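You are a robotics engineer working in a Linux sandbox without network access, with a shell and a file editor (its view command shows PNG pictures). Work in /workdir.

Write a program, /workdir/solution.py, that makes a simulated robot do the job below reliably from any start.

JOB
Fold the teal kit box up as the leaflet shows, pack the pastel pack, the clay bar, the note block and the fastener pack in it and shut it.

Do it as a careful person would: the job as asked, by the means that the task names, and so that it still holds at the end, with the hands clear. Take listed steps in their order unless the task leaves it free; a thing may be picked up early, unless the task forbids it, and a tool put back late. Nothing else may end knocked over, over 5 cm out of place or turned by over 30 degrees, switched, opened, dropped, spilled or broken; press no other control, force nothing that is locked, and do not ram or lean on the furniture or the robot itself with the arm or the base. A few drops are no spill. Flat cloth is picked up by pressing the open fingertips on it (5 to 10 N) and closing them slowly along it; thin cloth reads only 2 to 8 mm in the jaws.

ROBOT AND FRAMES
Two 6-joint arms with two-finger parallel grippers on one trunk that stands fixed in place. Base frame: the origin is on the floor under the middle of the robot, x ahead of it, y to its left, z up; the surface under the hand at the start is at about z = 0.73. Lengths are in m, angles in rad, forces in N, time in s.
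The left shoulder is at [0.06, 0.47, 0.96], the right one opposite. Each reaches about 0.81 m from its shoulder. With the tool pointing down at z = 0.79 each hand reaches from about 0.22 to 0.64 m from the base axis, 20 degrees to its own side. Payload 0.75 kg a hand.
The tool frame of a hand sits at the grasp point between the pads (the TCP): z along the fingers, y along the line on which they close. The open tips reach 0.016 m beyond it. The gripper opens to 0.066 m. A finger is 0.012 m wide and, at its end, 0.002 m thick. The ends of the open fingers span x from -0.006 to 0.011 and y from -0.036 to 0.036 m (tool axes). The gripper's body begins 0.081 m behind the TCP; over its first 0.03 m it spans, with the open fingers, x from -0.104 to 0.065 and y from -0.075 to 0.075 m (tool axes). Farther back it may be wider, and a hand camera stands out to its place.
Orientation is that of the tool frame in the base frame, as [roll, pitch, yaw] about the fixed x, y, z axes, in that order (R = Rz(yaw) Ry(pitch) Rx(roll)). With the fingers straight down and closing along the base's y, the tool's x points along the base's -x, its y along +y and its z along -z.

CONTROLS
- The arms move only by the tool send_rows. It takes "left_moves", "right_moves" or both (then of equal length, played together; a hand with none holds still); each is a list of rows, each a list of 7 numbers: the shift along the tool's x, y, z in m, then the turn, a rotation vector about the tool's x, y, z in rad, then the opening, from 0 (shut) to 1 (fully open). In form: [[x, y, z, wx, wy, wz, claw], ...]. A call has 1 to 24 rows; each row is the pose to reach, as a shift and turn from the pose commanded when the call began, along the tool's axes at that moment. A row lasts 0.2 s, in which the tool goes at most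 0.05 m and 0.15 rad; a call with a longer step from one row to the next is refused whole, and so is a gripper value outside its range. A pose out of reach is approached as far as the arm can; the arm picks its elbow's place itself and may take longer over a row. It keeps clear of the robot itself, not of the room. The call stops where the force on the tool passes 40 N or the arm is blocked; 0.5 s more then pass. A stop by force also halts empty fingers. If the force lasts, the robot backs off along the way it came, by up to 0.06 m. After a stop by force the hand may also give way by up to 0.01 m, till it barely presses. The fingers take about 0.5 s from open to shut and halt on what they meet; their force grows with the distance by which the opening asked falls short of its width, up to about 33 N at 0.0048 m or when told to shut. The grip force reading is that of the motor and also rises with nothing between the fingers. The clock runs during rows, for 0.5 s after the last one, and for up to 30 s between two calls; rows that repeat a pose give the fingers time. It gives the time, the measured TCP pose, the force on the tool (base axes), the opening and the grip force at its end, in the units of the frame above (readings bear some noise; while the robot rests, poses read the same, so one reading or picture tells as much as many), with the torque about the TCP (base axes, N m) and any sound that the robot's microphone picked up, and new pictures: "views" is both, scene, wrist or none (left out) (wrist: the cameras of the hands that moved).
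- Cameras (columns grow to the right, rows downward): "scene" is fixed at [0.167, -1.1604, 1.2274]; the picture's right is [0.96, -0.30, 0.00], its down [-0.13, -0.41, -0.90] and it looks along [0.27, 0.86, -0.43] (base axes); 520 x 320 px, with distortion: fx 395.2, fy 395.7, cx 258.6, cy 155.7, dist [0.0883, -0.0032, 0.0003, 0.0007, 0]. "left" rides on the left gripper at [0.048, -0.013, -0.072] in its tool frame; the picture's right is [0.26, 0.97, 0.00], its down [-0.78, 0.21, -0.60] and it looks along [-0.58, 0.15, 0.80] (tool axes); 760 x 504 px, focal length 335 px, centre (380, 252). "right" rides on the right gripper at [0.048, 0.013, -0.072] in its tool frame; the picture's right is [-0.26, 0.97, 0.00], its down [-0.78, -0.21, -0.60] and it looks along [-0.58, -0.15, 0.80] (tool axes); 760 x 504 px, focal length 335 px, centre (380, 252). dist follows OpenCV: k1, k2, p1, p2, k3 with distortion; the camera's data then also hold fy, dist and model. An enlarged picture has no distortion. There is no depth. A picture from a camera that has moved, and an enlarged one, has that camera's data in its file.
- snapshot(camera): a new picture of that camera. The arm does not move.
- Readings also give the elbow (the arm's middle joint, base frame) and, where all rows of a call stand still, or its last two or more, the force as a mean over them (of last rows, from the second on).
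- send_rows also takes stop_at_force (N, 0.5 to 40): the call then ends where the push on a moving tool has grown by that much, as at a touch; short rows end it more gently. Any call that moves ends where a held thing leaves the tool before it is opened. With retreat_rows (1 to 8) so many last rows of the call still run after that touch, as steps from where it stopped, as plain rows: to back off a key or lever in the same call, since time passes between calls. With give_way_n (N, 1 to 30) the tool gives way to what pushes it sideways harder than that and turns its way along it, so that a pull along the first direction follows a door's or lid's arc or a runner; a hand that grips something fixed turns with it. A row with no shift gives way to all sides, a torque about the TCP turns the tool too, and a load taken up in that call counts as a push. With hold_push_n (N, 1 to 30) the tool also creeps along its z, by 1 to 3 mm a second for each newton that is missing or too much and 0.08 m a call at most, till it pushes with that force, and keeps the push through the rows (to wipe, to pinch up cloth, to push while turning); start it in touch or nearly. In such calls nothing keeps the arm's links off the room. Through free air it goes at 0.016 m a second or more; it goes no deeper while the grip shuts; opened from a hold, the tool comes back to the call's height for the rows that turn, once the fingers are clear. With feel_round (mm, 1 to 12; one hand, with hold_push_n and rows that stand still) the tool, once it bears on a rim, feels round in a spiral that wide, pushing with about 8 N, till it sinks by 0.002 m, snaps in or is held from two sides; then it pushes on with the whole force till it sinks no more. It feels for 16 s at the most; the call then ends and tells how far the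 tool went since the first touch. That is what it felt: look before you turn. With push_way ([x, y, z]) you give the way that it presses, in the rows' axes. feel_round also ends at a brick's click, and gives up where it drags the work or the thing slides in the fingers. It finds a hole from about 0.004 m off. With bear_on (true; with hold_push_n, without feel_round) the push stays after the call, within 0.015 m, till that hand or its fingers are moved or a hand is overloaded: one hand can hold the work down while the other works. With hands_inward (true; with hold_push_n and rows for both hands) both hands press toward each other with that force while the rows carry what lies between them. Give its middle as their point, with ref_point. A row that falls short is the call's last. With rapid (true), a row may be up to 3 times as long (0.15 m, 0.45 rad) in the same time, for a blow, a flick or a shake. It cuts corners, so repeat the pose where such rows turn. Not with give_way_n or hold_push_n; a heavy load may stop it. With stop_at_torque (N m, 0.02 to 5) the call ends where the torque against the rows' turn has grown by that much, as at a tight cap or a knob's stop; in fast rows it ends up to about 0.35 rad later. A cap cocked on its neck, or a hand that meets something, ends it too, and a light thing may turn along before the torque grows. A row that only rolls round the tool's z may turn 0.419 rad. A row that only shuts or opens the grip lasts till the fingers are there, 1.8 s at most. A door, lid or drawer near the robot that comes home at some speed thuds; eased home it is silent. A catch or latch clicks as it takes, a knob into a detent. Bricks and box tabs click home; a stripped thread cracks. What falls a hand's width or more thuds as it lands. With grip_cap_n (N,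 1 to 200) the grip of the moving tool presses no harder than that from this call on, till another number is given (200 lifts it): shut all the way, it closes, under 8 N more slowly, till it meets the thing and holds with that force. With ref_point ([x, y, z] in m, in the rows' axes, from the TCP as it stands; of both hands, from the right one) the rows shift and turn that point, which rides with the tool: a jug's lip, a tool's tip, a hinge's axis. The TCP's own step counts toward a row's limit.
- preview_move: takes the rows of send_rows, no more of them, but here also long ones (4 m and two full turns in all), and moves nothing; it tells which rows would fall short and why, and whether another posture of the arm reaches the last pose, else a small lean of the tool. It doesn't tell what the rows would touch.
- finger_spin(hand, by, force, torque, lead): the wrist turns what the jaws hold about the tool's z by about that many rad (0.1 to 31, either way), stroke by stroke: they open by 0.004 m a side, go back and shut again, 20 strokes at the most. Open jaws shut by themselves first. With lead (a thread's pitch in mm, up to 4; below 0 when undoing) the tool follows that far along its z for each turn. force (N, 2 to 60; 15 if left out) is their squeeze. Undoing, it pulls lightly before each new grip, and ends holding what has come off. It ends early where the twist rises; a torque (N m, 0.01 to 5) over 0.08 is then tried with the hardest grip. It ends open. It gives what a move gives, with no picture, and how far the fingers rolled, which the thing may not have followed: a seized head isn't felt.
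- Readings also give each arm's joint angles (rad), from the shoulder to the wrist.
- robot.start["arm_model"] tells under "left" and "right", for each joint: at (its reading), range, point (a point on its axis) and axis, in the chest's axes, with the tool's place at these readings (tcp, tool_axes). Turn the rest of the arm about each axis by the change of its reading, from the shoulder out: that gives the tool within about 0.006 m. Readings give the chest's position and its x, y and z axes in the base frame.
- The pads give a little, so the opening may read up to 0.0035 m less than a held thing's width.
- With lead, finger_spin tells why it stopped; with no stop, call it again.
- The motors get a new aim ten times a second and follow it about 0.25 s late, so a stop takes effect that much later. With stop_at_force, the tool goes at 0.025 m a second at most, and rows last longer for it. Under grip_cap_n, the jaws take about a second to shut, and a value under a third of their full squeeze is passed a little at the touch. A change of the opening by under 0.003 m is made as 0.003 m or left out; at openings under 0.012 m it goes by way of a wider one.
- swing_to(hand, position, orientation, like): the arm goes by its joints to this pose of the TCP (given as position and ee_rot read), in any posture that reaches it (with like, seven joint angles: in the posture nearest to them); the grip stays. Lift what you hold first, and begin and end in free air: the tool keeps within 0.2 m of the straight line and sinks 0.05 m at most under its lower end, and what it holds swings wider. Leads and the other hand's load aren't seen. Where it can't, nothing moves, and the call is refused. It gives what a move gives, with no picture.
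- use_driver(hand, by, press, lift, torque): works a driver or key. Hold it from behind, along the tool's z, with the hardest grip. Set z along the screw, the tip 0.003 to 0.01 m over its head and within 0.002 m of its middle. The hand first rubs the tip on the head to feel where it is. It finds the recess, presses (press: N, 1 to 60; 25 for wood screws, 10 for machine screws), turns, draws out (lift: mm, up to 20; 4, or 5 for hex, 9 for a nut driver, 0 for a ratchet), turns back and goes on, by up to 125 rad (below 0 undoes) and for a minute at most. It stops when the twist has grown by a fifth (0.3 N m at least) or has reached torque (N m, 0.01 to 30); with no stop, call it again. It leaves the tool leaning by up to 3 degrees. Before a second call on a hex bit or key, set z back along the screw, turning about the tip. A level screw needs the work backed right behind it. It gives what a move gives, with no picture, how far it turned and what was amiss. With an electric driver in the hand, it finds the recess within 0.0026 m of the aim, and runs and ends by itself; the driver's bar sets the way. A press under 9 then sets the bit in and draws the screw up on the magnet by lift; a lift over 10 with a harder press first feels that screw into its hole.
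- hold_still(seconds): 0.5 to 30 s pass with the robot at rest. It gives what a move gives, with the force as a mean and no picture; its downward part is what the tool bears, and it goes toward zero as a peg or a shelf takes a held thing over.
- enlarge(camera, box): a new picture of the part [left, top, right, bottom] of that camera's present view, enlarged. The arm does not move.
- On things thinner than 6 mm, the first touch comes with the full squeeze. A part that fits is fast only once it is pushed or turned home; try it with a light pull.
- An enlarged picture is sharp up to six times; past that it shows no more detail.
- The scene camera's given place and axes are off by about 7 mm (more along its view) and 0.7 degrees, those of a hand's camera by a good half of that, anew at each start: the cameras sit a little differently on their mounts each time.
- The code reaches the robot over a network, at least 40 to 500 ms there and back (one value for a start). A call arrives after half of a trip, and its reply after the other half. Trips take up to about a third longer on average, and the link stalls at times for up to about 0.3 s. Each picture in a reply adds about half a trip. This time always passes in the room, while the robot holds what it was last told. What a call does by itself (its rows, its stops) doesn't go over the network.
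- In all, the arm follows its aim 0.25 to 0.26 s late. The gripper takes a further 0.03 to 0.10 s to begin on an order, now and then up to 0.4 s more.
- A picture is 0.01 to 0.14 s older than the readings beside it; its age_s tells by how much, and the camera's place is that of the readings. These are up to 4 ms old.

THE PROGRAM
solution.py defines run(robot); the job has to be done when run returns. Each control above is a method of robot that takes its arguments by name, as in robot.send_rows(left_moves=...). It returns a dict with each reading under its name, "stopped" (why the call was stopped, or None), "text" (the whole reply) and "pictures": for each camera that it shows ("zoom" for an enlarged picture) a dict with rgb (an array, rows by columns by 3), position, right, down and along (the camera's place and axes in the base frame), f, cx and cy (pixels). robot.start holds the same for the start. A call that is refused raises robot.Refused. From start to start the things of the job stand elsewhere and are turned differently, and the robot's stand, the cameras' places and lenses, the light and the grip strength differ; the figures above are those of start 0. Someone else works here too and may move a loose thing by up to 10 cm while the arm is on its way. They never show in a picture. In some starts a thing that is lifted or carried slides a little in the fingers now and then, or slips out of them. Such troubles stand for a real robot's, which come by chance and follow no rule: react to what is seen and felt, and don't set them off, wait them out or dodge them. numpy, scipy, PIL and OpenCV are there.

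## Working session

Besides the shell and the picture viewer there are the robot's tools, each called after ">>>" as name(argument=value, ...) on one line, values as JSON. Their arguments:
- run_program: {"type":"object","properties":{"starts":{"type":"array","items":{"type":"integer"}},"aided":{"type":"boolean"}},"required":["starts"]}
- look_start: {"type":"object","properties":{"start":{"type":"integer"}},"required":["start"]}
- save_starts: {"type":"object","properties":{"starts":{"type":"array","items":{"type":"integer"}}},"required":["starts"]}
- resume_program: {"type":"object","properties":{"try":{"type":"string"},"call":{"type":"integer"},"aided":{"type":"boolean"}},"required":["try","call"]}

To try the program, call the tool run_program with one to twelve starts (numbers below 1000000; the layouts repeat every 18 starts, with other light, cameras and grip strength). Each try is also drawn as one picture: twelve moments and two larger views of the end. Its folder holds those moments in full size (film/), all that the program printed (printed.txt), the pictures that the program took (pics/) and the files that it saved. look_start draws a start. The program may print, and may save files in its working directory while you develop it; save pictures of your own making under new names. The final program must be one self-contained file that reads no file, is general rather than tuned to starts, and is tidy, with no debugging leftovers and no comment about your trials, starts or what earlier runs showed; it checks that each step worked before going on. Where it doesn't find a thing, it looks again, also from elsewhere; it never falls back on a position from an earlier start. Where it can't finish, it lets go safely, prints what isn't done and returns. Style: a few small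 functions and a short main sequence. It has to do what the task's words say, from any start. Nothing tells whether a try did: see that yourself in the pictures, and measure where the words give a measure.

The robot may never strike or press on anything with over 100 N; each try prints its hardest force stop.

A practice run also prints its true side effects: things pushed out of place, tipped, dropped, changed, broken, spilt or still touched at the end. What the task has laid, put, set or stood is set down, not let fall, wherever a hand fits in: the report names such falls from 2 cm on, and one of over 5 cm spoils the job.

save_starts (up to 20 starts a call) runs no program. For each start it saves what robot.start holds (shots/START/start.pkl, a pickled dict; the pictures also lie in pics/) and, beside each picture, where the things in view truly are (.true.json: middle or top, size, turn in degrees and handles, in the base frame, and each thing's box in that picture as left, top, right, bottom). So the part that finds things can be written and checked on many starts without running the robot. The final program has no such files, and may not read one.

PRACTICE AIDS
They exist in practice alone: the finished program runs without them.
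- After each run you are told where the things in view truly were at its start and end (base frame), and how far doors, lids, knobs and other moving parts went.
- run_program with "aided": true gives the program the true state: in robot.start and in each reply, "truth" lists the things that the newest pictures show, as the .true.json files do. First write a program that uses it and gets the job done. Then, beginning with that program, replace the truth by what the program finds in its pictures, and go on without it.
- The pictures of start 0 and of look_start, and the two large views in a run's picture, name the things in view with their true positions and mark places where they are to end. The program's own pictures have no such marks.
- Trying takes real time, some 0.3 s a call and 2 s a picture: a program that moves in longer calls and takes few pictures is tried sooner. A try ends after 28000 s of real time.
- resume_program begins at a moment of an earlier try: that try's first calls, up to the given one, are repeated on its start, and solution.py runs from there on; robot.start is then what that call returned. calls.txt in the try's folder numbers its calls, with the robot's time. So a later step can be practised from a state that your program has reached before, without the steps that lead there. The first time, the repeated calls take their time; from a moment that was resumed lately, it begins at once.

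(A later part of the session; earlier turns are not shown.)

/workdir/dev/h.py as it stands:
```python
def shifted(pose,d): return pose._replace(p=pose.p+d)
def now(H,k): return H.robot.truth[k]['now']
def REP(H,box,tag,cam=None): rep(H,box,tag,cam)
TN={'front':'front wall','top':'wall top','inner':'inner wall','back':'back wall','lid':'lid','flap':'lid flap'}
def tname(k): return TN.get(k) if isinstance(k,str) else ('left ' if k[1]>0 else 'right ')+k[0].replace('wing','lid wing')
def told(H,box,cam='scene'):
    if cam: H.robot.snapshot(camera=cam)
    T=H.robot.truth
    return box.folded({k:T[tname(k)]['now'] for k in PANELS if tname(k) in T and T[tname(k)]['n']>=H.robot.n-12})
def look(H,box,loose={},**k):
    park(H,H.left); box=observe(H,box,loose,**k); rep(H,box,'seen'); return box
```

>>> resume_program(try="runs/027_start7", call=183, aided=true)

```text
start 7: the program ran to its end; ended at 584 s after 76 calls; force stops 1, the hardest at 40 N; side effects: none; picture: runs/035_start7/film.png
truly, at the start (base frame, m): teal kit box middle [0.335, -0.153, 0.731], turned -84.0 degrees; pastel pack middle [0.423, 0.202, 0.747], turned -82.0 degrees; teal kit box inside top [0.337, -0.152, 0.733], turned -84.0 degrees; clay bar middle [0.333, 0.19, 0.748], turned -82.0 degrees; note block middle [0.436, 0.1, 0.747], turned -82.0 degrees; fastener pack middle [0.347, 0.088, 0.748], turned -82.0 degrees; school goods board middle [0.384, 0.151, 0.734], turned -82.0 degrees; teal kit box left front ear middle [0.235, -0.06, 0.731], turned to -0.0 degrees (shut 90.0, open 0.0); teal kit box left side middle [0.325, -0.05, 0.731], turned to 0.0 degrees (shut 90.0, open 0.0); teal kit box front wall middle [0.248, -0.162, 0.731], turned to -0.0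 degrees (shut 90.0, open 0.0); teal kit box wall top middle [0.223, -0.164, 0.731], turned to -0.0 degrees (shut 90.0, open 0.0); teal kit box inner wall middle [0.198, -0.167, 0.731], turned to -0.0 degrees (shut 90.0, open 0.0); teal kit box left back ear middle [0.412, -0.041, 0.731], turned to 0.0 degrees (shut 90.0, open 0.0); teal kit box left lid wing middle [0.499, -0.042, 0.731], turned to 0.0 degrees (shut 90.0, open 0.0); teal kit box back wall middle [0.423, -0.143, 0.731], turned to -0.0 degrees (shut 90.0, open 0.0); teal kit box right front ear middle [0.256, -0.265, 0.731], turned to -0.0 degrees (shut 90.0, open 0.0)
truly, at the end (base frame, m): teal kit box middle [0.369, -0.134, 0.732], turned -88.0 degrees; pastel pack middle [0.423, 0.202, 0.747], turned -82.0 degrees; teal kit box inside top [0.371, -0.134, 0.733], turned -88.0 degrees; clay bar middle [0.333, 0.19, 0.748], turned -82.0 degrees; note block middle [0.436, 0.1, 0.747], turned -82.0 degrees; fastener pack middle [0.347, 0.088, 0.748], turned -82.0 degrees; teal kit box inner wall middle [0.296, -0.137, 0.786], turned to 30.7 degrees (shut 90.0, open 0.0); teal kit box right front ear middle [0.305, -0.193, 0.756], turned to 83.4 degrees (shut 90.0, open 0.0); teal kit box wall top middle [0.279, -0.137, 0.769], turned to 57.5 degrees (shut 90.0, open 0.0); teal kit box front wall middle [0.29, -0.137, 0.749], turned to 53.7 degrees (shut 90.0, open 0.0); teal kit box right side middle [0.372, -0.218, 0.753], turned to 84.3 degrees (shut 90.0, open 0.0); teal kit box left side middle [0.366, -0.051, 0.753], turned to 84.2 degrees (shut 90.0, open 0.0); teal kit box left back ear middle [0.454, -0.048, 0.753], turned to -0.3 degrees (shut 90.0, open 0.0); teal kit box back wall middle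 [0.458, -0.131, 0.732], turned to -0.0 degrees (shut 90.0, open 0.0); teal kit box right back ear middle [0.46, -0.215, 0.753], turned to -0.5 degrees (shut 90.0, open 0.0); teal kit box lid middle [0.54, -0.129, 0.732], turned to -0.0 degrees (shut 90.0, open 0.0)
truly, parts that move: teal kit box left front ear turns from 90 (shut) to 0 (open) degrees: -0 at the start, -0 to 107.4 on the way, 83.4 at the end; teal kit box left side turns from 90 (shut) to 0 (open) degrees: 0 at the start, 0 to 90.7 on the way, 84.2 at the end; teal kit box front wall turns from 90 (shut) to 0 (open) degrees: -0 at the start, -0.1 to 93 on the way, 53.7 at the end; teal kit box wall top turns from 90 (shut) to 0 (open) degrees: -0 at the start, -0 to 98.4 on the way, 57.5 at the end; teal kit box inner wall turns from 90 (shut) to 0 (open) degrees: -0 at the start, -0 to 56.6 on the way, 30.7 at the end; teal kit box left back ear turns from 90 (shut) to 0 (open) degrees: 0 at the start, -0.3 to 0 on the way, -0.3 at the end; teal kit box left lid wing turns from 90 (shut) to 0 (open) degrees: 0 at the start, 0 to 0 on the way, -0 at the end; teal kit box back wall turns from 90 (shut) to 0 (open) degrees: -0 at the start, -0.6 to 0.1 on the way, -0 at the end
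1
[229] after2: front=53 inner=1 LFE=83 RFE=83 top=1 box(-5 -4 -0 y0 t0) |l 21 10 2.9 e -1.0 -2.3 -1.1 F -3 7 22 w0.3 g0 |r -103 -43 101.6 e -0.7 -0.3 1.0 F -1 -1 -5 w65.6 g0
checkpoint hooked at call 229
[234] (70, 4.4, 4.4): front=75 LFE=86 LS=80 RFE=86 box(-5 -4 -0 y0 t0) |l 21 10 2.8 e -1.0 -2.4 -1.2 F -4 6 22 w0.3 g0 |r -100 -42 77.4 e 2.2 -0.4 1.2 F -1 -0 -4 w19.8 g0
[236] (90, 10, 10): front=92 inner=8 LFE=101 RFE=100 top=10 box(-5 -4 -0 y0 t0) |l 21 10 2.8 e -0.8 -2.4 -1.2 F -2 5 21 w0.3 g0 |r -77 -41 75.1 e 2.2 -0.7 0.7 F -6 -5 3 w49.6 g0
[238] (90, 25, 20): inner=13 LFE=107 RFE=106 top=29 box(-5 -4 -0 y0 t0) |l 21 10 2.8 e -0.8 -2.5 -1.2 F -3 5 22 w0.3 g0 |r -65 -40 67.1 e 5.3 -1.0 1.6 F -4 -2 6 w59.8 g0
[240] (90, 40, 32): LFE=104 RFE=104 top=54 box(-5 -4 -0 y0 t0) |l 21 10 2.8 e -0.7 -2.5 -1.2 F -3 4 21 w0.3 g0 |r -58 -41 51.7 e 3.2 -1.7 -0.4 F -2 -2 9 w60.2 g1
   ! 241 stopped in row 2 (right hand): the force on the tool passed its limit at 40 N (the readings are from after the stop); the commanded pose is now the measured one
[242] (90, 52, 42): front=88 inner=10 LFE=100 LS=84 RFE=100 RS=84 top=71 box(-5 -4 -0 y0 t0) |l 21 9 3.6 e 0.0 0.0 0.0 F -4 5 4 w1.3 g0 |r -58 -41 46.1 e 0.0 0.0 0.0 F -1 0 -1 w59.8 g0
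[244] (90, 58, 48): front=91 inner=12 LFE=98 LS=88 RFE=98 RS=88 top=83 box(-4 -3 -0 y1 t0) |l 23 10 4.0 e 2.1 0.9 0.4 F -1 2 1 w1.3 g0 |r -46 -39 39.2 e 2.0 1.2 3.7 F -4 -4 6 w37.1 g0
[246] (90, 68, 56): inner=14 LFE=94 LS=91 RFE=94 RS=91 top=98 box(-4 -3 -0 y1 t0) |l 24 10 4.0 e 2.2 0.8 0.4 F -1 1 1 w1.6 g0 |r -49 -39 31.5 e 1.4 1.6 4.6 F -5 -3 8 w33.3 g0
   ! 247 stopped in row 2 (right hand): the held thing left the tool; the commanded pose is now the measured one
[248] (90, 78, 66): inner=35 LFE=92 RFE=92 box(-3 -3 -0 y1 t0) |l 23 10 3.9 e 0.0 0.0 0.0 F -3 4 1 w1.3 g0 |r -51 -38 27.0 e 0.0 0.0 0.0 F -0 0 2 w25.6 g4
[250] (90, 86, 78): inner=56 LFE=90 RFE=90 box(-1 -2 -0 y0 t0) |l 23 11 4.1 e 0.1 0.4 0.1 F -3 4 0 w1.6 g0 |r -52 -36 25.5 e 5.5 5.3 10.5 F -5 -6 15 w17.6 g8
[252] (90, 90, 90):  box(-1 -2 -0 y0 t0) |l 23 11 4.2 e 0.2 0.3 0.3 F -1 4 0 w1.6 g0 |r -52 -36 25.1 e 9.8 5.8 11.5 F -2 -3 12 w17.0 g27
[254] shut:  box(-1 -2 -0 y0 t0) |l 23 10 4.3 e 0.2 0.2 0.4 F -1 3 2 w1.6 g0 |r -52 -36 25.1 e 9.8 5.8 11.5 F -2 -4 12 w17.0 g26
[257] rolled: front=54 inner=31 LFE=83 LS=84 RFE=83 RS=84 top=58 box(-10 -9 1 y2 t0) |l 24 10 4.9 e 0.5 -0.6 1.0 F -1 2 0 w1.6 g0 |r -61 -62 96.4 e 0.8 2.1 5.9 F 4 3 -3 w30.1 g0
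checkpoint rolled at call 259
```

```bash
cd /workdir && cat build.sh && wc -l src/*.py dev/*.py && cat src/10_core.py src/20_box.py
```

```text
#!/bin/bash
# usage: build.sh experiment.py [checkpoint.pkl]
cd /workdir; cat src/*.py dev/debug.py dev/h.py > solution.py
if [ -n "$2" ]; then echo "CK='$(base64 -w0 $2)'" >> solution.py; fi
cat $1 >> solution.py; python3 -m py_compile solution.py
   264 src/10_core.py
    96 src/20_box.py
   183 src/30_vision.py
    38 src/40_survey.py
    80 src/45_track.py
   208 src/50_fold.py
     2 dev/an1.py
     8 dev/an10.py
    17 dev/an11.py
    25 dev/an12.py
    14 dev/an13.py
    35 dev/an2.py
    34 dev/an3.py
    25 dev/an4.py
    44 dev/an5.py
    21 dev/an6.py
    26 dev/an7.py
    36 dev/an8.py
    10 dev/an9.py
    26 dev/c1.py
    23 dev/c2.py
    50 dev/clear.py
    73 dev/debug.py
    18 dev/e1.py
    19 dev/e10.py
    13 dev/e11.py
    28 dev/e12.py
    31 dev/e13.py
    13 dev/e14.py
    14 dev/e15.py
    12 dev/e16.py
     9 dev/e17.py
    19 dev/e2.py
    16 dev/e3.py
    22 dev/e4.py
    22 dev/e5.py
     8 dev/e6.py
     8 dev/e7.py
    18 dev/e8.py
    26 dev/e9.py
    11 dev/h.py
    35 dev/kin.py
     9 dev/lib.py
    69 dev/lib0.py
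   113 dev/model.py
    14 dev/mont.py
    12 dev/top.py
    16 dev/top2.py
    14 dev/vis.py
  1927 total
"""Folds the kit box, packs the four goods and shuts it. Lengths are in mm, fold angles in degrees."""
from collections import namedtuple

import cv2
import numpy as np
from scipy.spatial.transform import Rotation


class Failed(Exception):
    """A step could not be finished."""


# ---------------------------------------------------------------- geometry

def vec(*v):
    return np.array(v, float)


def unit(v):
    return np.asarray(v, float) / np.linalg.norm(v)


def rotv(v):
    return cv2.Rodrigues(np.asarray(v, float))[0]


def logr(R):
    return Rotation.from_matrix(R).as_rotvec()


def turn(axis, rad):
    c, s = np.cos(rad), np.sin(rad)
    return np.array(([[1, 0, 0], [0, c, -s], [0, s, c]], [[c, 0, s], [0, 1, 0], [-s, 0, c]],
                     [[c, -s, 0], [s, c, 0], [0, 0, 1]])[axis])


def Rx(deg):
    return turn(0, np.radians(deg))


def Ry(deg):
    return turn(1, np.radians(deg))


def Rz(deg):
    return turn(2, np.radians(deg))


def cos(deg):
    return np.cos(np.radians(deg))


def sin(deg):
    return np.sin(np.radians(deg))


def gauss_newton(residual, x, sigma, mean, scale, steps=5):
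    """Robust least squares with a Gaussian prior; gives the estimate, its covariance and the residuals."""
    x = np.array(x, float)
    for _ in range(steps):
        r = residual(x)
        J = np.array([(residual(x + e * 0.02) - r) / 0.02 for e in np.eye(len(x))]).T
        w = 0.25 / (1 + (r / scale) ** 2) / max(1, scale)
        H = J.T @ (J * w[:, None]) + np.diag(sigma ** -2.0)
        x = x - np.linalg.solve(H, J.T @ (w * r) + (x - mean) / sigma ** 2)
    return x, np.linalg.inv(H), residual(x)


# ---------------------------------------------------------------- arms

# The point between the fingertips' ends, the tool's axes, the opening and the force to bear with (N).
Pose = namedtuple("Pose", "p R gap push", defaults=(np.zeros(3),))
OPEN = 66.0
TIP = vec(3.4, 0, 15.8)                  # the fingertips' end, from the TCP
DOWN = np.diag([-1.0, 1.0, -1.0])
LINKS = np.array([(0, 0, 0), (60, 0, 300), (200, 0, 0), (100, 0, 0), (100, 0, 0), (99.8, 0, 0)])
FLANGE = np.array([[0, 0, 1.0], [0, 1, 0], [-1, 0, 0]])
LOW = vec(-3.0, -1.75, 0.3, -2.9, -1.75, -2.9)
HIGH = vec(3.0, 1.2, 3.05, 2.9, 2.15, 2.9)
STIFFNESS = vec(70, 215, 185, 75, 110, 30)


class Arm:
    """Kinematics of one arm. Joint values are those of the motors; `offset` turns them into true angles."""

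    def __init__(self, name, reading):
        self.name, self.side = name, 1 if name == "left" else -1
        self.shoulder = vec(60, 470 * self.side, 960)
        self.offset, self.mount = np.zeros(6), np.zeros(6)
        self.read(reading)
        self.gap = self.width
        self.adopt_reading()
        self.sent = self.tcp(self.q + 0.87 * self.friction(self.q)[1])

    def read(self, reading):
        self.reading = (1000 * vec(*reading[self.name + "_position"]),
                        Rotation.from_euler("xyz", reading[self.name + "_ee_rot"]).as_matrix())
        q = vec(*reading[self.name + "_joint angles"])[[0, 1, 3, 4, 5, 6]]
        q *= (-self.side, 1, 1, -self.side, 1, -self.side)
        self.q = self.refine(self.reading[0] + self.reading[1] @ TIP, self.reading[1], q)
        self.width = 1000 * reading[self.name + "_gripper_width"]
        self.force, self.grip = vec(*reading[self.name + "_ft_force"]), reading[self.name + "_gripper_force"]

    def adopt_reading(self):
        """Takes the measured pose for the commanded one, as the robot does after a stop."""
        self.sent, self.goal = self.reading, self.q.copy()
        self.lean, self.trim, self.push = np.zeros(6), np.zeros(6), np.zeros(3)

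    def chain(self, q):
        p, R, points, axes = self.shoulder, np.eye(3), [], []
        for axis, angle, link in zip((2, 1, 1, 0, 1, 0), q - vec(0, 0, np.pi / 2, 0, 0, 0), LINKS):
            points.append(p)
            axes.append(R[:, axis])
            R = R @ turn(axis, angle)
            p = p + R @ link
        R = R @ FLANGE
        return p + R @ TIP, R, np.array(points), np.array(axes)

    def refine(self, p, R, q):
        for _ in range(12):
            p0, R0, points, axes = self.chain(q)
            e = np.r_[(p - p0) / 300, logr(R @ R0.T)]
            if np.abs(e).max() < 1e-5:
                break
            J = np.vstack([np.cross(axes, p0 - points).T / 300, axes.T])
            d = np.linalg.solve(J.T @ J + 1e-4 * np.eye(6), J.T @ e)
            q = q + d * min(1, 0.3 / np.abs(d).max())
        return q

    def tip(self, q):
        """True pose of the fingertips at these motor angles."""
        return self.chain(q + self.offset / 1000)[:2]

    @property
    def pose(self):
        return Pose(*self.tip(self.goal), self.gap, self.push)

    def solve(self, p, R, near=None):
        """Motor angles for a true pose, or None out of reach. `near` picks the wrist's posture."""
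        w = p - R @ (TIP + vec(0, 0, 199.8)) - self.shoulder
        upper, span = np.hypot(60, 300), np.linalg.norm(w)
        if span > upper + 299:
            return None
        rise = np.arcsin(w[2] / span) + np.arccos((upper ** 2 + span ** 2 - 300 ** 2) / (2 * upper * span))
        pitch = np.pi - np.arccos((upper ** 2 + 300 ** 2 - span ** 2) / (600 * upper)) - rise
        waist, shoulder = np.arctan2(w[1], w[0]), np.arctan2(300, 60) - rise
        M = (turn(2, waist) @ turn(1, pitch)).T @ R @ FLANGE.T
        options = [vec(waist, shoulder, pitch + np.pi / 2 - shoulder, np.arctan2(s * M[1, 0], -s * M[2, 0]),
                       s * np.arccos(np.clip(M[0, 0], -1, 1)), np.arctan2(s * M[0, 1], s * M[0, 2]))
                   - self.offset / 1000 for s in (1, -1)]
        q = options[0] if near is None else min(options, key=lambda o: abs(o[3] - near[3]))
        return q if (q > LOW).all() and (q < HIGH).all() else None

    def friction(self, q):
        """Half width of the band in which each joint comes to rest, and the lead that makes up for its sag."""
        tip, _, points, axes = self.chain(q)
        weight = sum(share * np.cross(axes, p - points)[:, 2] * (np.arange(6) <= last) for share, p, last in
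                     ((0.5, points[2], 1), (0.35, points[4], 2), (0.15, tip, 4))) / 1000
        return ((vec(4.8, 4, 5, 2.7, 2.5, 6) + 24 * np.abs(weight)) / 1000, vec(0, 60, 62, 320, 140, 0) * weight / 1000)

    def command(self, q):
        """Makes q the goal; gives the TCP pose to command so that the tip gets there and bears with `push`."""
        step = q - self.goal
        self.lean = np.clip(self.lean + step / 0.0015, -1, 1)
        self.trim *= np.exp(-np.abs(step[:3]).sum() / 0.6)
        self.goal = q
        band, sag = self.friction(q)
        tip, _, points, axes = self.chain(q)
        strain = np.cross(axes, tip - points) @ self.push / 1000 / STIFFNESS
        return self.tcp(q + self.lean * band + sag + strain + self.trim)

    def tcp(self, q):
        p, R = self.chain(q)[:2]
        return p - R @ TIP, R


class Hands:
    """Moves the two arms along paths given in the base frame."""

    def __init__(self, robot):
        self.robot = robot
        self.left, self.right = Arm("left", robot.start), Arm("right", robot.start)
        self.heard = ""

    def play(self, paths, **options):
        """paths: arm -> list of (motor angles, opening, push), a row each. Gives False if the robot stopped short."""
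        rows = []
        for i in range(max(map(len, paths.values()))):
            steps = {}
            for arm, path in paths.items():
                q, arm.gap, arm.push = path[min(i, len(path) - 1)]
                (p0, R0), (p, R) = rows[-1][arm][:2] if rows else arm.sent, arm.command(q)
                steps[arm] = (p0, R0, p - p0, logr(R0.T @ R))
            count = 1 + int(max(max(np.linalg.norm(d) / 48, np.linalg.norm(w) / 0.145) for _, _, d, w in steps.values()))
            rows += [{arm: (p + f * d, R @ rotv(f * w), arm.gap) for arm, (p, R, d, w) in steps.items()}
                     for f in np.arange(1, count + 1) / count]
        return all(self.send(rows[first:first + 24], options) for first in range(0, len(rows), 24))

    def send(self, rows, options):
        moves = {}
        for arm in rows[0]:
            (p0, R0), arm.sent = arm.sent, rows[-1][arm][:2]
            moves[arm.name + "_moves"] = np.array([[*(R0.T @ (p - p0) / 1000), *logr(R0.T @ R), np.clip(gap / OPEN, 0, 1)]
                                                   for p, R, gap in (row[arm] for row in rows)]).tolist()
        reply = self.robot.send_rows(**moves, **options)
        self.heard += reply["text"]
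        for arm in (self.left, self.right):
            arm.read(reply)
        DEBUG_LOG(self, reply)
        short = [arm for arm in (self.left, self.right) if reply["stopped"] or arm.name + " hand out of reach" in reply["text"]]
        for arm in short:
            arm.adopt_reading()
        return not short

    @staticmethod
    def straight(arm, poses, speed):
        """Rows along straight lines through the poses, at `speed` mm a row."""
        q, path = arm.goal, []
        here = arm.pose
        for pose in poses:
            w = logr(here.R.T @ pose.R)
            count = int(np.ceil(max(np.linalg.norm(pose.p - here.p) / speed, np.linalg.norm(w) / min(0.125, speed / 70), 0.1)))
            for f in np.arange(1, count + 1) / count:
                q = arm.solve(here.p + f * (pose.p - here.p), here.R @ rotv(f * w), q)
                if q is None:
                    raise Failed(f"the {arm.name} hand cannot reach {np.round(pose.p)}")
                path.append((q, here.gap + f * (pose.gap - here.gap), here.push + f * (pose.push - here.push)))
            here = pose
        return path

    @staticmethod
    def by_joints(arm, pose):
        """Rows that take the joints evenly to a pose."""
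        q = arm.solve(pose.p, pose.R)
        if q is None:
            raise Failed(f"the {arm.name} hand cannot reach {np.round(pose.p)}")
        fine = [arm.goal + f * (q - arm.goal) for f in np.linspace(0, 1, 13)]
        tips = [arm.tip(a) for a in fine]
        most = max(max(np.linalg.norm(b[0] - a[0]) / 32, np.linalg.norm(logr(a[1].T @ b[1])) / 0.11)
                   for a, b in zip(tips, tips[1:]))
        count = int(12 * most) + 1
        return [(arm.goal + (q - arm.goal) * (i + 1) / count, pose.gap, pose.push) for i in range(count)]

    def line(self, arm, *poses, speed=20, **options):
        return self.play({arm: self.straight(arm, poses, speed)}, **options)

    def swing(self, arm, pose):
        return self.play({arm: self.by_joints(arm, pose)})

    def stay(self, arm, gap=None, rows=2, **options):
        return self.play({arm: [(arm.goal, arm.gap if gap is None else gap, arm.push)] * rows}, **options)

    def settle(self, arm, within=1.2):
        """Corrects what friction has left between the goal and the reading, in free air."""
        for _ in range(3):
            error = arm.goal - arm.q
            if np.linalg.norm(arm.tip(arm.goal)[0] - arm.tip(arm.q)[0]) < within:
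                break
            band = arm.friction(arm.goal)[0]
            wrong = np.abs(error) > vec(0.7, 0.7, 1, 3, 2, 5) / 1000
            lean = np.where(wrong, np.sign(error), arm.lean)
            arm.trim += np.where(lean == arm.lean, error * wrong, -0.25 * lean * band)
            arm.lean = lean
            self.stay(arm)


# ---------------------------------------------------------------- the box

CARD = 3.0


def _across(half):
    return half + [(u, -v) for u, v in half[::-1]]


def _panels():
    """name: (parent, a point of the crease, its axis, outline) on the flat blank; x runs to the lid, y to the left."""
    panels = {
        "floor": (None, None, None, _across([(-66.5, 81.5), (66.5, 81.5)])),
        "front": ("floor", (-66.5, 0), (0, 1), _across([(-109.6, 83), (-66.5, 83)])),
        "top": ("front", (-109.6, 0), (0, 1), _across([(-116.3, 78.5), (-109.6, 78.5)])),
        "inner": ("top", (-116.3, 0), (0, 1), _across([(-157, 76.7), (-116.3, 78.5)])),
        "back": ("floor", (66.5, 0), (0, -1), _across([(66.5, 83), (109.6, 83)])),
        "lid": ("back", (109.6, 0), (0, -1), _across([(109.6, 78), (232.3, 78)])),
        "flap": ("lid", (232.3, 0), (0, -1), _across([(232.3, 72.7), (266.6, 61)])),
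    }
    for s in (1, -1):
        for name, parent, point, axis, outline in (
            ("side", "floor", (0, 81.5), (s, 0), [(-64.5, 81.5), (-64.5, 124.6), (63.2, 124.6), (63.2, 81.5)]),
            ("front ear", ("side", s), (-63.2, 0), (0, 1),
             [(-117.4, 83.6), (-117.4, 112.6), (-98.5, 122.4), (-63.2, 122.4), (-63.2, 83.6)]),
            ("back ear", ("side", s), (63.2, 0), (0, -1), [(63.2, 85), (63.2, 122.7), (93, 122.7), (112, 113), (112, 85)]),
            ("wing", "lid", (0, 77.1), (s, 0),
             [(114.7, 77.1), (117, 86.5), (125.7, 96.3), (138, 104.8), (154, 112.7), (211.8, 112.7), (225.7, 77.1)]),
        ):
            panels[name, s] = (parent, (point[0], point[1] * s), axis, [(u, v * s) for u, v in outline])
    return panels


def _rim_samples():
    """Points along every panel's outline: panel number, place and direction on the blank."""
    rows = []
    for k, (_, _, _, outline) in enumerate(PANELS.values()):
        for a, b in zip(np.array(outline, float), np.roll(outline, -1, 0)):
            length = np.linalg.norm(b - a)
            count = int((length - 3) / 4 + 0.5)
            rows += [[k, *(a + (b - a) * (1.5 + (i + 0.5) / count * (length - 3)) / length), *unit(b - a)]
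                     for i in range(count)]
    return np.array(rows)


PANELS = _panels()
RIM = _rim_samples()


class Box:
    """Where the box stands (the middle of its floor, on the table) and how far each crease is folded."""

    def __init__(self, x, y, yaw, z=730.0, folds=None):
        self.x, self.y, self.yaw, self.z = x, y, yaw, z
        self.folds = dict(folds or {})

    @property
    def R(self):
        return Rz(self.yaw)

    @property
    def origin(self):
        return vec(self.x, self.y, self.z)

    def folded(self, folds):
        return Box(self.x, self.y, self.yaw, self.z, {**self.folds, **folds})

    def pose(self, p, R, gap, push=(0, 0, 0)):
        """A pose of the fingertips, from the box's frame into the base frame."""
        return Pose(self.origin + self.R @ np.asarray(p, float), self.R @ R, gap, self.R @ np.asarray(push, float))

    def local(self, p):
        return self.R.T @ (p - self.origin)

    def frames(self):
        """name -> (R, t), which take a point of the flat blank's middle plane into the base frame."""
        frames = {"floor": (self.R, self.origin + vec(0, 0, CARD / 2))}
        for name, (parent, point, axis, _) in PANELS.items():
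            if parent:
                R, c = rotv(np.radians(self.folds.get(name, 0)) * vec(*axis, 0)), vec(*point, 0)
                Rp, tp = frames[parent]
                frames[name] = (Rp @ R, tp + Rp @ (c - R @ c))
        return frames

    def place(self, panel, points):
        """Points of the blank, each on the panel of the given number, in the base frame."""
        frames = self.frames()
        R, t = (np.array([frames[name][i] for name in PANELS]) for i in (0, 1))
        return np.einsum("nij,nj->ni", R[panel], points) + t[panel]

    def solids(self):
        """The corners of each panel's two faces."""
        return [np.array([(u, v, z) for z in (-CARD / 2, CARD / 2) for u, v in PANELS[name][3]]) @ R.T + t
                for name, (R, t) in self.frames().items()]
```

```bash
cd /workdir && cat src/50_fold.py && cat dev/h.py dev/e16.py
```

```text
# ---------------------------------------------------------------- folding

def heading(deg):
    return vec(cos(deg), sin(deg), 0)


def by_finger(box, point, toward, lean, gap, push=(0, 0, 0)):
    """The pose in which the finger on the side `toward` has its tip at the point; the jaws open along that heading."""
    R = axes(toward, lean, 180) if toward % 180 else Rx(16) @ axes(toward, lean, -90)
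    y = R[:, 1] * np.sign(R[:, 1] @ heading(toward))
    return box.pose(vec(*point) - y * gap / 2, R, gap, push)


def raised(pose, height):
    return pose._replace(p=pose.p + (0, 0, height), push=np.zeros(3))


def pressing(box, u, v, toward, lean, camera, force=16):
    return box.pose((u, v, CARD + 1), axes(toward, lean, camera), 1.5, (0, 0, -force))


def hold_down(hands, arm, pose):
    """Pins the card to the table with the shut fingers."""
    hands.swing(arm, raised(pose, 110))
    hands.line(arm, raised(pose, 8))
    hands.line(arm, pose, speed=3)


def let_go(hands, arm):
    pose = arm.pose
    hands.line(arm, raised(pose, 6), speed=3)
    hands.line(arm, raised(backed(pose, 50), 70))


class Arc:
    """The arc on which a panel turns up from the table: where its crease is, which way it lies, how far it reaches."""

    def __init__(self, box, crease, toward, reach, moment):
        self.box, self.crease, self.toward, self.reach = box, vec(*crease, CARD / 2), toward, reach
        self.lift = moment / reach

    def along(self, angle):
        return heading(self.toward) * cos(angle) + (0, 0, sin(angle))

    def pose(self, angle, depth, lean, gap, push=(0, 0, 0), clear=0):
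        """The outer finger against the panel's edge, with its tip `depth` beyond it, or `clear` farther out."""
        edge = self.crease + self.reach * self.along(angle) - CARD / 2 * self.along(angle + 90)
        tip = edge - depth * self.along(max(angle, 85 - lean)) + clear * heading(self.toward)
        return by_finger(self.box, tip, self.toward, lean, gap, push)

    def turn_up(self, hands, arm, rest, angle, leans, gap):
        """Presses a fingertip on the edge and lifts it by friction until the tip is under it and turns it on."""
        first = min(15, self.reach * sin(rest))

        def pose(a, clear=0):
            depth = np.interp(a, (rest + 25, rest + 55), (first, 15 if first > 2 else first))
            press = (3 + 2.3 * self.lift) * np.interp(a, (25, 75), (1 - first / 30, 0 if first > 2 else 1))
            lift = self.lift * np.interp(a, (rest, rest + 14, 60, 90), (0, 1, 1, 1.4))
            push = lift * self.along(a + 90) - press * self.along(a)
            return self.pose(a, depth, np.interp(a, (rest + 20, angle), leans), gap, push * (not clear), clear)

        start, down = pose(rest, 5), vec(0, 0, -3 * (first < 15))
        hands.swing(arm, raised(start, 70))
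        hands.line(arm, raised(start, 7))
        hands.settle(arm)
        hands.line(arm, start._replace(push=down), speed=2)
        hands.line(arm, pose(rest)._replace(push=pose(rest).push + down), speed=1.5)
        REP(hands, self.box, 'preload')
        hands.line(arm, *[pose(a) for a in np.linspace(rest, angle, int((angle - rest) / 11) + 2)], speed=16)
        REP(hands, self.box, 'turned', 'scene')
        return pose


def fold_side(hands, box, s):
    pusher, holder = (hands.left, hands.right)[::s]
    hold_down(hands, holder, pressing(box, 10, 0, -90, 25, 180) if s > 0 else pressing(box, 10, 35, 100, 40, 190))
    arc, rest = Arc(box, (-15, 81.5 * s), 90 * s, 43.1, 200), box.folds.get(("side", s), 0)
    if rest < 4:
        back = [arc.turn_up(hands, pusher, 0, 42, (9, 9), 56)(38, 16)]
    else:
        pose = arc.turn_up(hands, pusher, rest, 140, (14, 36), 36)
        hands.settle(pusher, 2)
        hands.robot.hold_still(seconds=12)
        back = [pose(a, 1) for a in (125, 110, 95, 80)] + [pose(70, 8)]
    hands.line(pusher, *back, raised(back[-1], 70), speed=12)
    let_go(hands, holder)


def on_panel(box, name, point, fingers, camera, gap):
    """The pose that straddles a panel; the point and the directions of fingers and camera are those on the flat blank."""
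    R, t = box.frames()[name]
    z = unit((*fingers, 0))
    y = unit(np.cross(z, (*camera, 0)))
    return Pose(t + R @ vec(*point, 0), R @ np.array([np.cross(y, z), y, z]).T, gap)


def backed(pose, distance):
    return pose._replace(p=pose.p - distance * pose.R[:, 2], push=np.zeros(3))


def pinch(hands, arm, pose):
    """Comes down over the card with the jaws as open as in the pose, and shuts them on it."""
    hands.swing(arm, backed(pose, 80))
    hands.line(arm, backed(pose, 35))
    hands.settle(arm)
    hands.line(arm, pose, speed=10)
    hands.stay(arm, 0, 3)


def release(hands, arm, gap):
    hands.stay(arm, gap, 2)
    hands.line(arm, backed(arm.pose, 80))


def ear_grip(box, end, s, angle, gap):
    name = ("front ear" if end < 0 else "back ear", s)
    return on_panel(box.folded({name: angle}), name, (end * 102, s * 106), (0.17 * end, -s), (-s, 0), gap)


def fold_ear(hands, box, end, s):
    """Twists a front (end = -1) or back (end = 1) ear well past square, so that it stays turned in."""
    arm, rest = hands.right, box.folds.get(("front ear" if end < 0 else "back ear", s), 0)
    pinch(hands, arm, ear_grip(box, end, s, rest, 26))
    REP(hands, box, 'pinched', 'scene')
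    hands.line(arm, *[ear_grip(box, end, s, a, 0) for a in np.linspace(rest, 140, 12)])
    REP(hands, box, 'twisted', 'scene')
    hands.robot.hold_still(seconds=12)
    hands.line(arm, *[ear_grip(box, end, s, a, 0) for a in np.linspace(140, 86, 6)])
    release(hands, arm, 22)
    REP(hands, box, 'released', 'scene')


def carry(hands, box, x, y):
    """Slides the box by its right side to a place, square to the robot."""
    def grip(f, gap):
        moved = Box(box.x + f * (x - box.x), box.y + f * (y - box.y), (1 - f) * box.yaw, box.z, box.folds)
        return on_panel(moved, ("side", -1), (0, -104), (0, 1), (-1, 0), gap)

    pinch(hands, hands.right, grip(0, 26))
    hands.line(hands.right, grip(0.5, 0), grip(1, 0), speed=12)
    release(hands, hands.right, 22)
    return Box(x, y, 0, box.z, box.folds)


def chord(box, name, point, crease, toward):
    """Length and slope of the line from a crease on the table to a point of the blank."""
    R, t = box.frames()[name]
    d = box.local(t + R @ vec(*point, 0)) - vec(*crease, CARD / 2)
    return np.hypot(d @ heading(toward), d[2]), np.degrees(np.arctan2(d[2], d @ heading(toward)))


def on_inner_wall(box, folds, radius, finger, lean, gap, force=0, clear=0):
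    """The near (180) or the far (0) fingertip on the inner wall's outer face, `radius` from its crease."""
    R, t = box.folded(dict(zip(("front", "top", "inner"), folds))).frames()["inner"]
    point, normal = box.local(t + R @ vec(-116.3 - radius, -42, -CARD / 2 - clear)), box.R.T @ R[:, 2]
    return by_finger(box, point, finger, lean if finger else -lean, gap, force * normal)


def tipped(box, pose, u, angle):
    """The pose after the box has been tipped forward (backward if negative) about its crease at u."""
    R, crease = box.R @ Ry(angle) @ box.R.T, box.origin + box.R @ vec(u, 0, CARD / 2)
    return pose._replace(p=crease + R @ (pose.p - crease), R=R @ pose.R)


def crease_front(hands, box):
    """Pins the front wall and tips the box's body up over it, so that the wall stands off the table afterwards."""
    hold_down(hands, hands.left, pressing(box, -82, -15, 130, 33, 175))
    grip = on_panel(box, ("side", -1), (35, -104), (-0.36, 1), (-1, 0), 24)
    pinch(hands, hands.right, grip)
    arc = [tipped(box, grip._replace(gap=0), -66.5, -a) for a in np.linspace(0, 54, 7)]
    hands.line(hands.right, *arc, speed=12)
    REP(hands, box, 'tipped', 'scene')
    hands.robot.hold_still(seconds=10)
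    hands.line(hands.right, *arc[:3:-1], speed=12)
    let_go(hands, hands.left)
    hands.line(hands.right, *arc[3::-1], speed=12)
    release(hands, hands.right, grip.gap)


def raise_front(hands, box):
    reach, rest = chord(box, "inner", (-157, 0), (-66.5, 0), 180)
    pose = Arc(box, (-66.5, -42), 180, reach, 260).turn_up(hands, hands.right, rest, 98, (2, 15), OPEN)
    hands.robot.hold_still(seconds=10)
    back = [pose(85, 1), pose(70, 1), pose(55, 1), pose(45, 6)]
    hands.line(hands.right, *back, raised(back[-1], 50), speed=12)


def roll_front(hands, box):
    arm = hands.right
    rest = [box.folds[name] for name in ("front", "top", "inner")]
    start = on_inner_wall(box, rest, 33, 0, 14, 2, 0, 16)
    hands.swing(arm, raised(start, 50))
    hands.line(arm, start)
    hands.settle(arm)
    hands.line(arm, on_inner_wall(box, rest, 33, 0, 14, 2, 0, 6), speed=5)
    for folds, force, gap, clear in (((70, rest[1] + 3, rest[2] + 3), 2, 20, 2), ((90, 10, 10), 4, 50, 0), ((90, 25, 20), 6, 60, 0), ((90, 40, 32), 7, 60, 0), ((90, 52, 42), 8, 60, 0)):
        hands.line(arm, on_inner_wall(box, folds, 32, 0, 18, gap, force, clear), speed=8)
        REP(hands, box, str(folds), 'right')
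    for folds, lean, down in (((90, 58, 48), 18, 8), ((90, 68, 56), 15, 8), ((90, 78, 66), 10, 6), ((90, 86, 78), 5, 4), ((90, 90, 90), 0, 3)):
        far = box.local(on_inner_wall(box, folds, 31, 0, 0, 0).p)
        pose = on_inner_wall(box, folds, 31, 0, lean, (far[0] + 68) / cos(lean) - 2)
        hands.line(arm, pose._replace(push=vec(0, 0, -down)), speed=5)
        REP(hands, box, str(folds), 'right')
    hands.stay(arm, 0, 3)
    REP(hands, box, 'shut', 'right')
    release(hands, arm, 30)
def shifted(pose,d): return pose._replace(p=pose.p+d)
def now(H,k): return H.robot.truth[k]['now']
def REP(H,box,tag,cam=None): rep(H,box,tag,cam)
TN={'front':'front wall','top':'wall top','inner':'inner wall','back':'back wall','lid':'lid','flap':'lid flap'}
def tname(k): return TN.get(k) if isinstance(k,str) else ('left ' if k[1]>0 else 'right ')+k[0].replace('wing','lid wing')
def told(H,box,cam='scene'):
    if cam: H.robot.snapshot(camera=cam)
    T=H.robot.truth
    return box.folded({k:T[tname(k)]['now'] for k in PANELS if tname(k) in T and T[tname(k)]['n']>=H.robot.n-12})
def look(H,box,loose={},**k):
    park(H,H.left); box=observe(H,box,loose,**k); rep(H,box,'seen'); return box
def run(robot):
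    H,st=restore(robot); box=st['box']; L,Rr=H.left,H.right
    box=Box(340.7,-148.6,5.8,box.z,box.folds).folded({("side",1):84}); box=carry(H,box,375,-125); park(H,Rr)
    crease_front(H,box); box=look(H,box,{'front':(0,90)}); box=told(H,box); park(H,Rr)
    checkpoint('creased',H,box=box)
    if box.folds['front']<10: return
    hold_down(H,L,pressing(box,22,12,100,32,10))
    raise_front(H,box); box=told(H,box); rep(H,box,'after2')
    checkpoint('hooked',H,box=box)
    roll_front(H,box); rep(H,box,'rolled','right')
    let_go(H,L)
    checkpoint('rolled',H,box=box)
```

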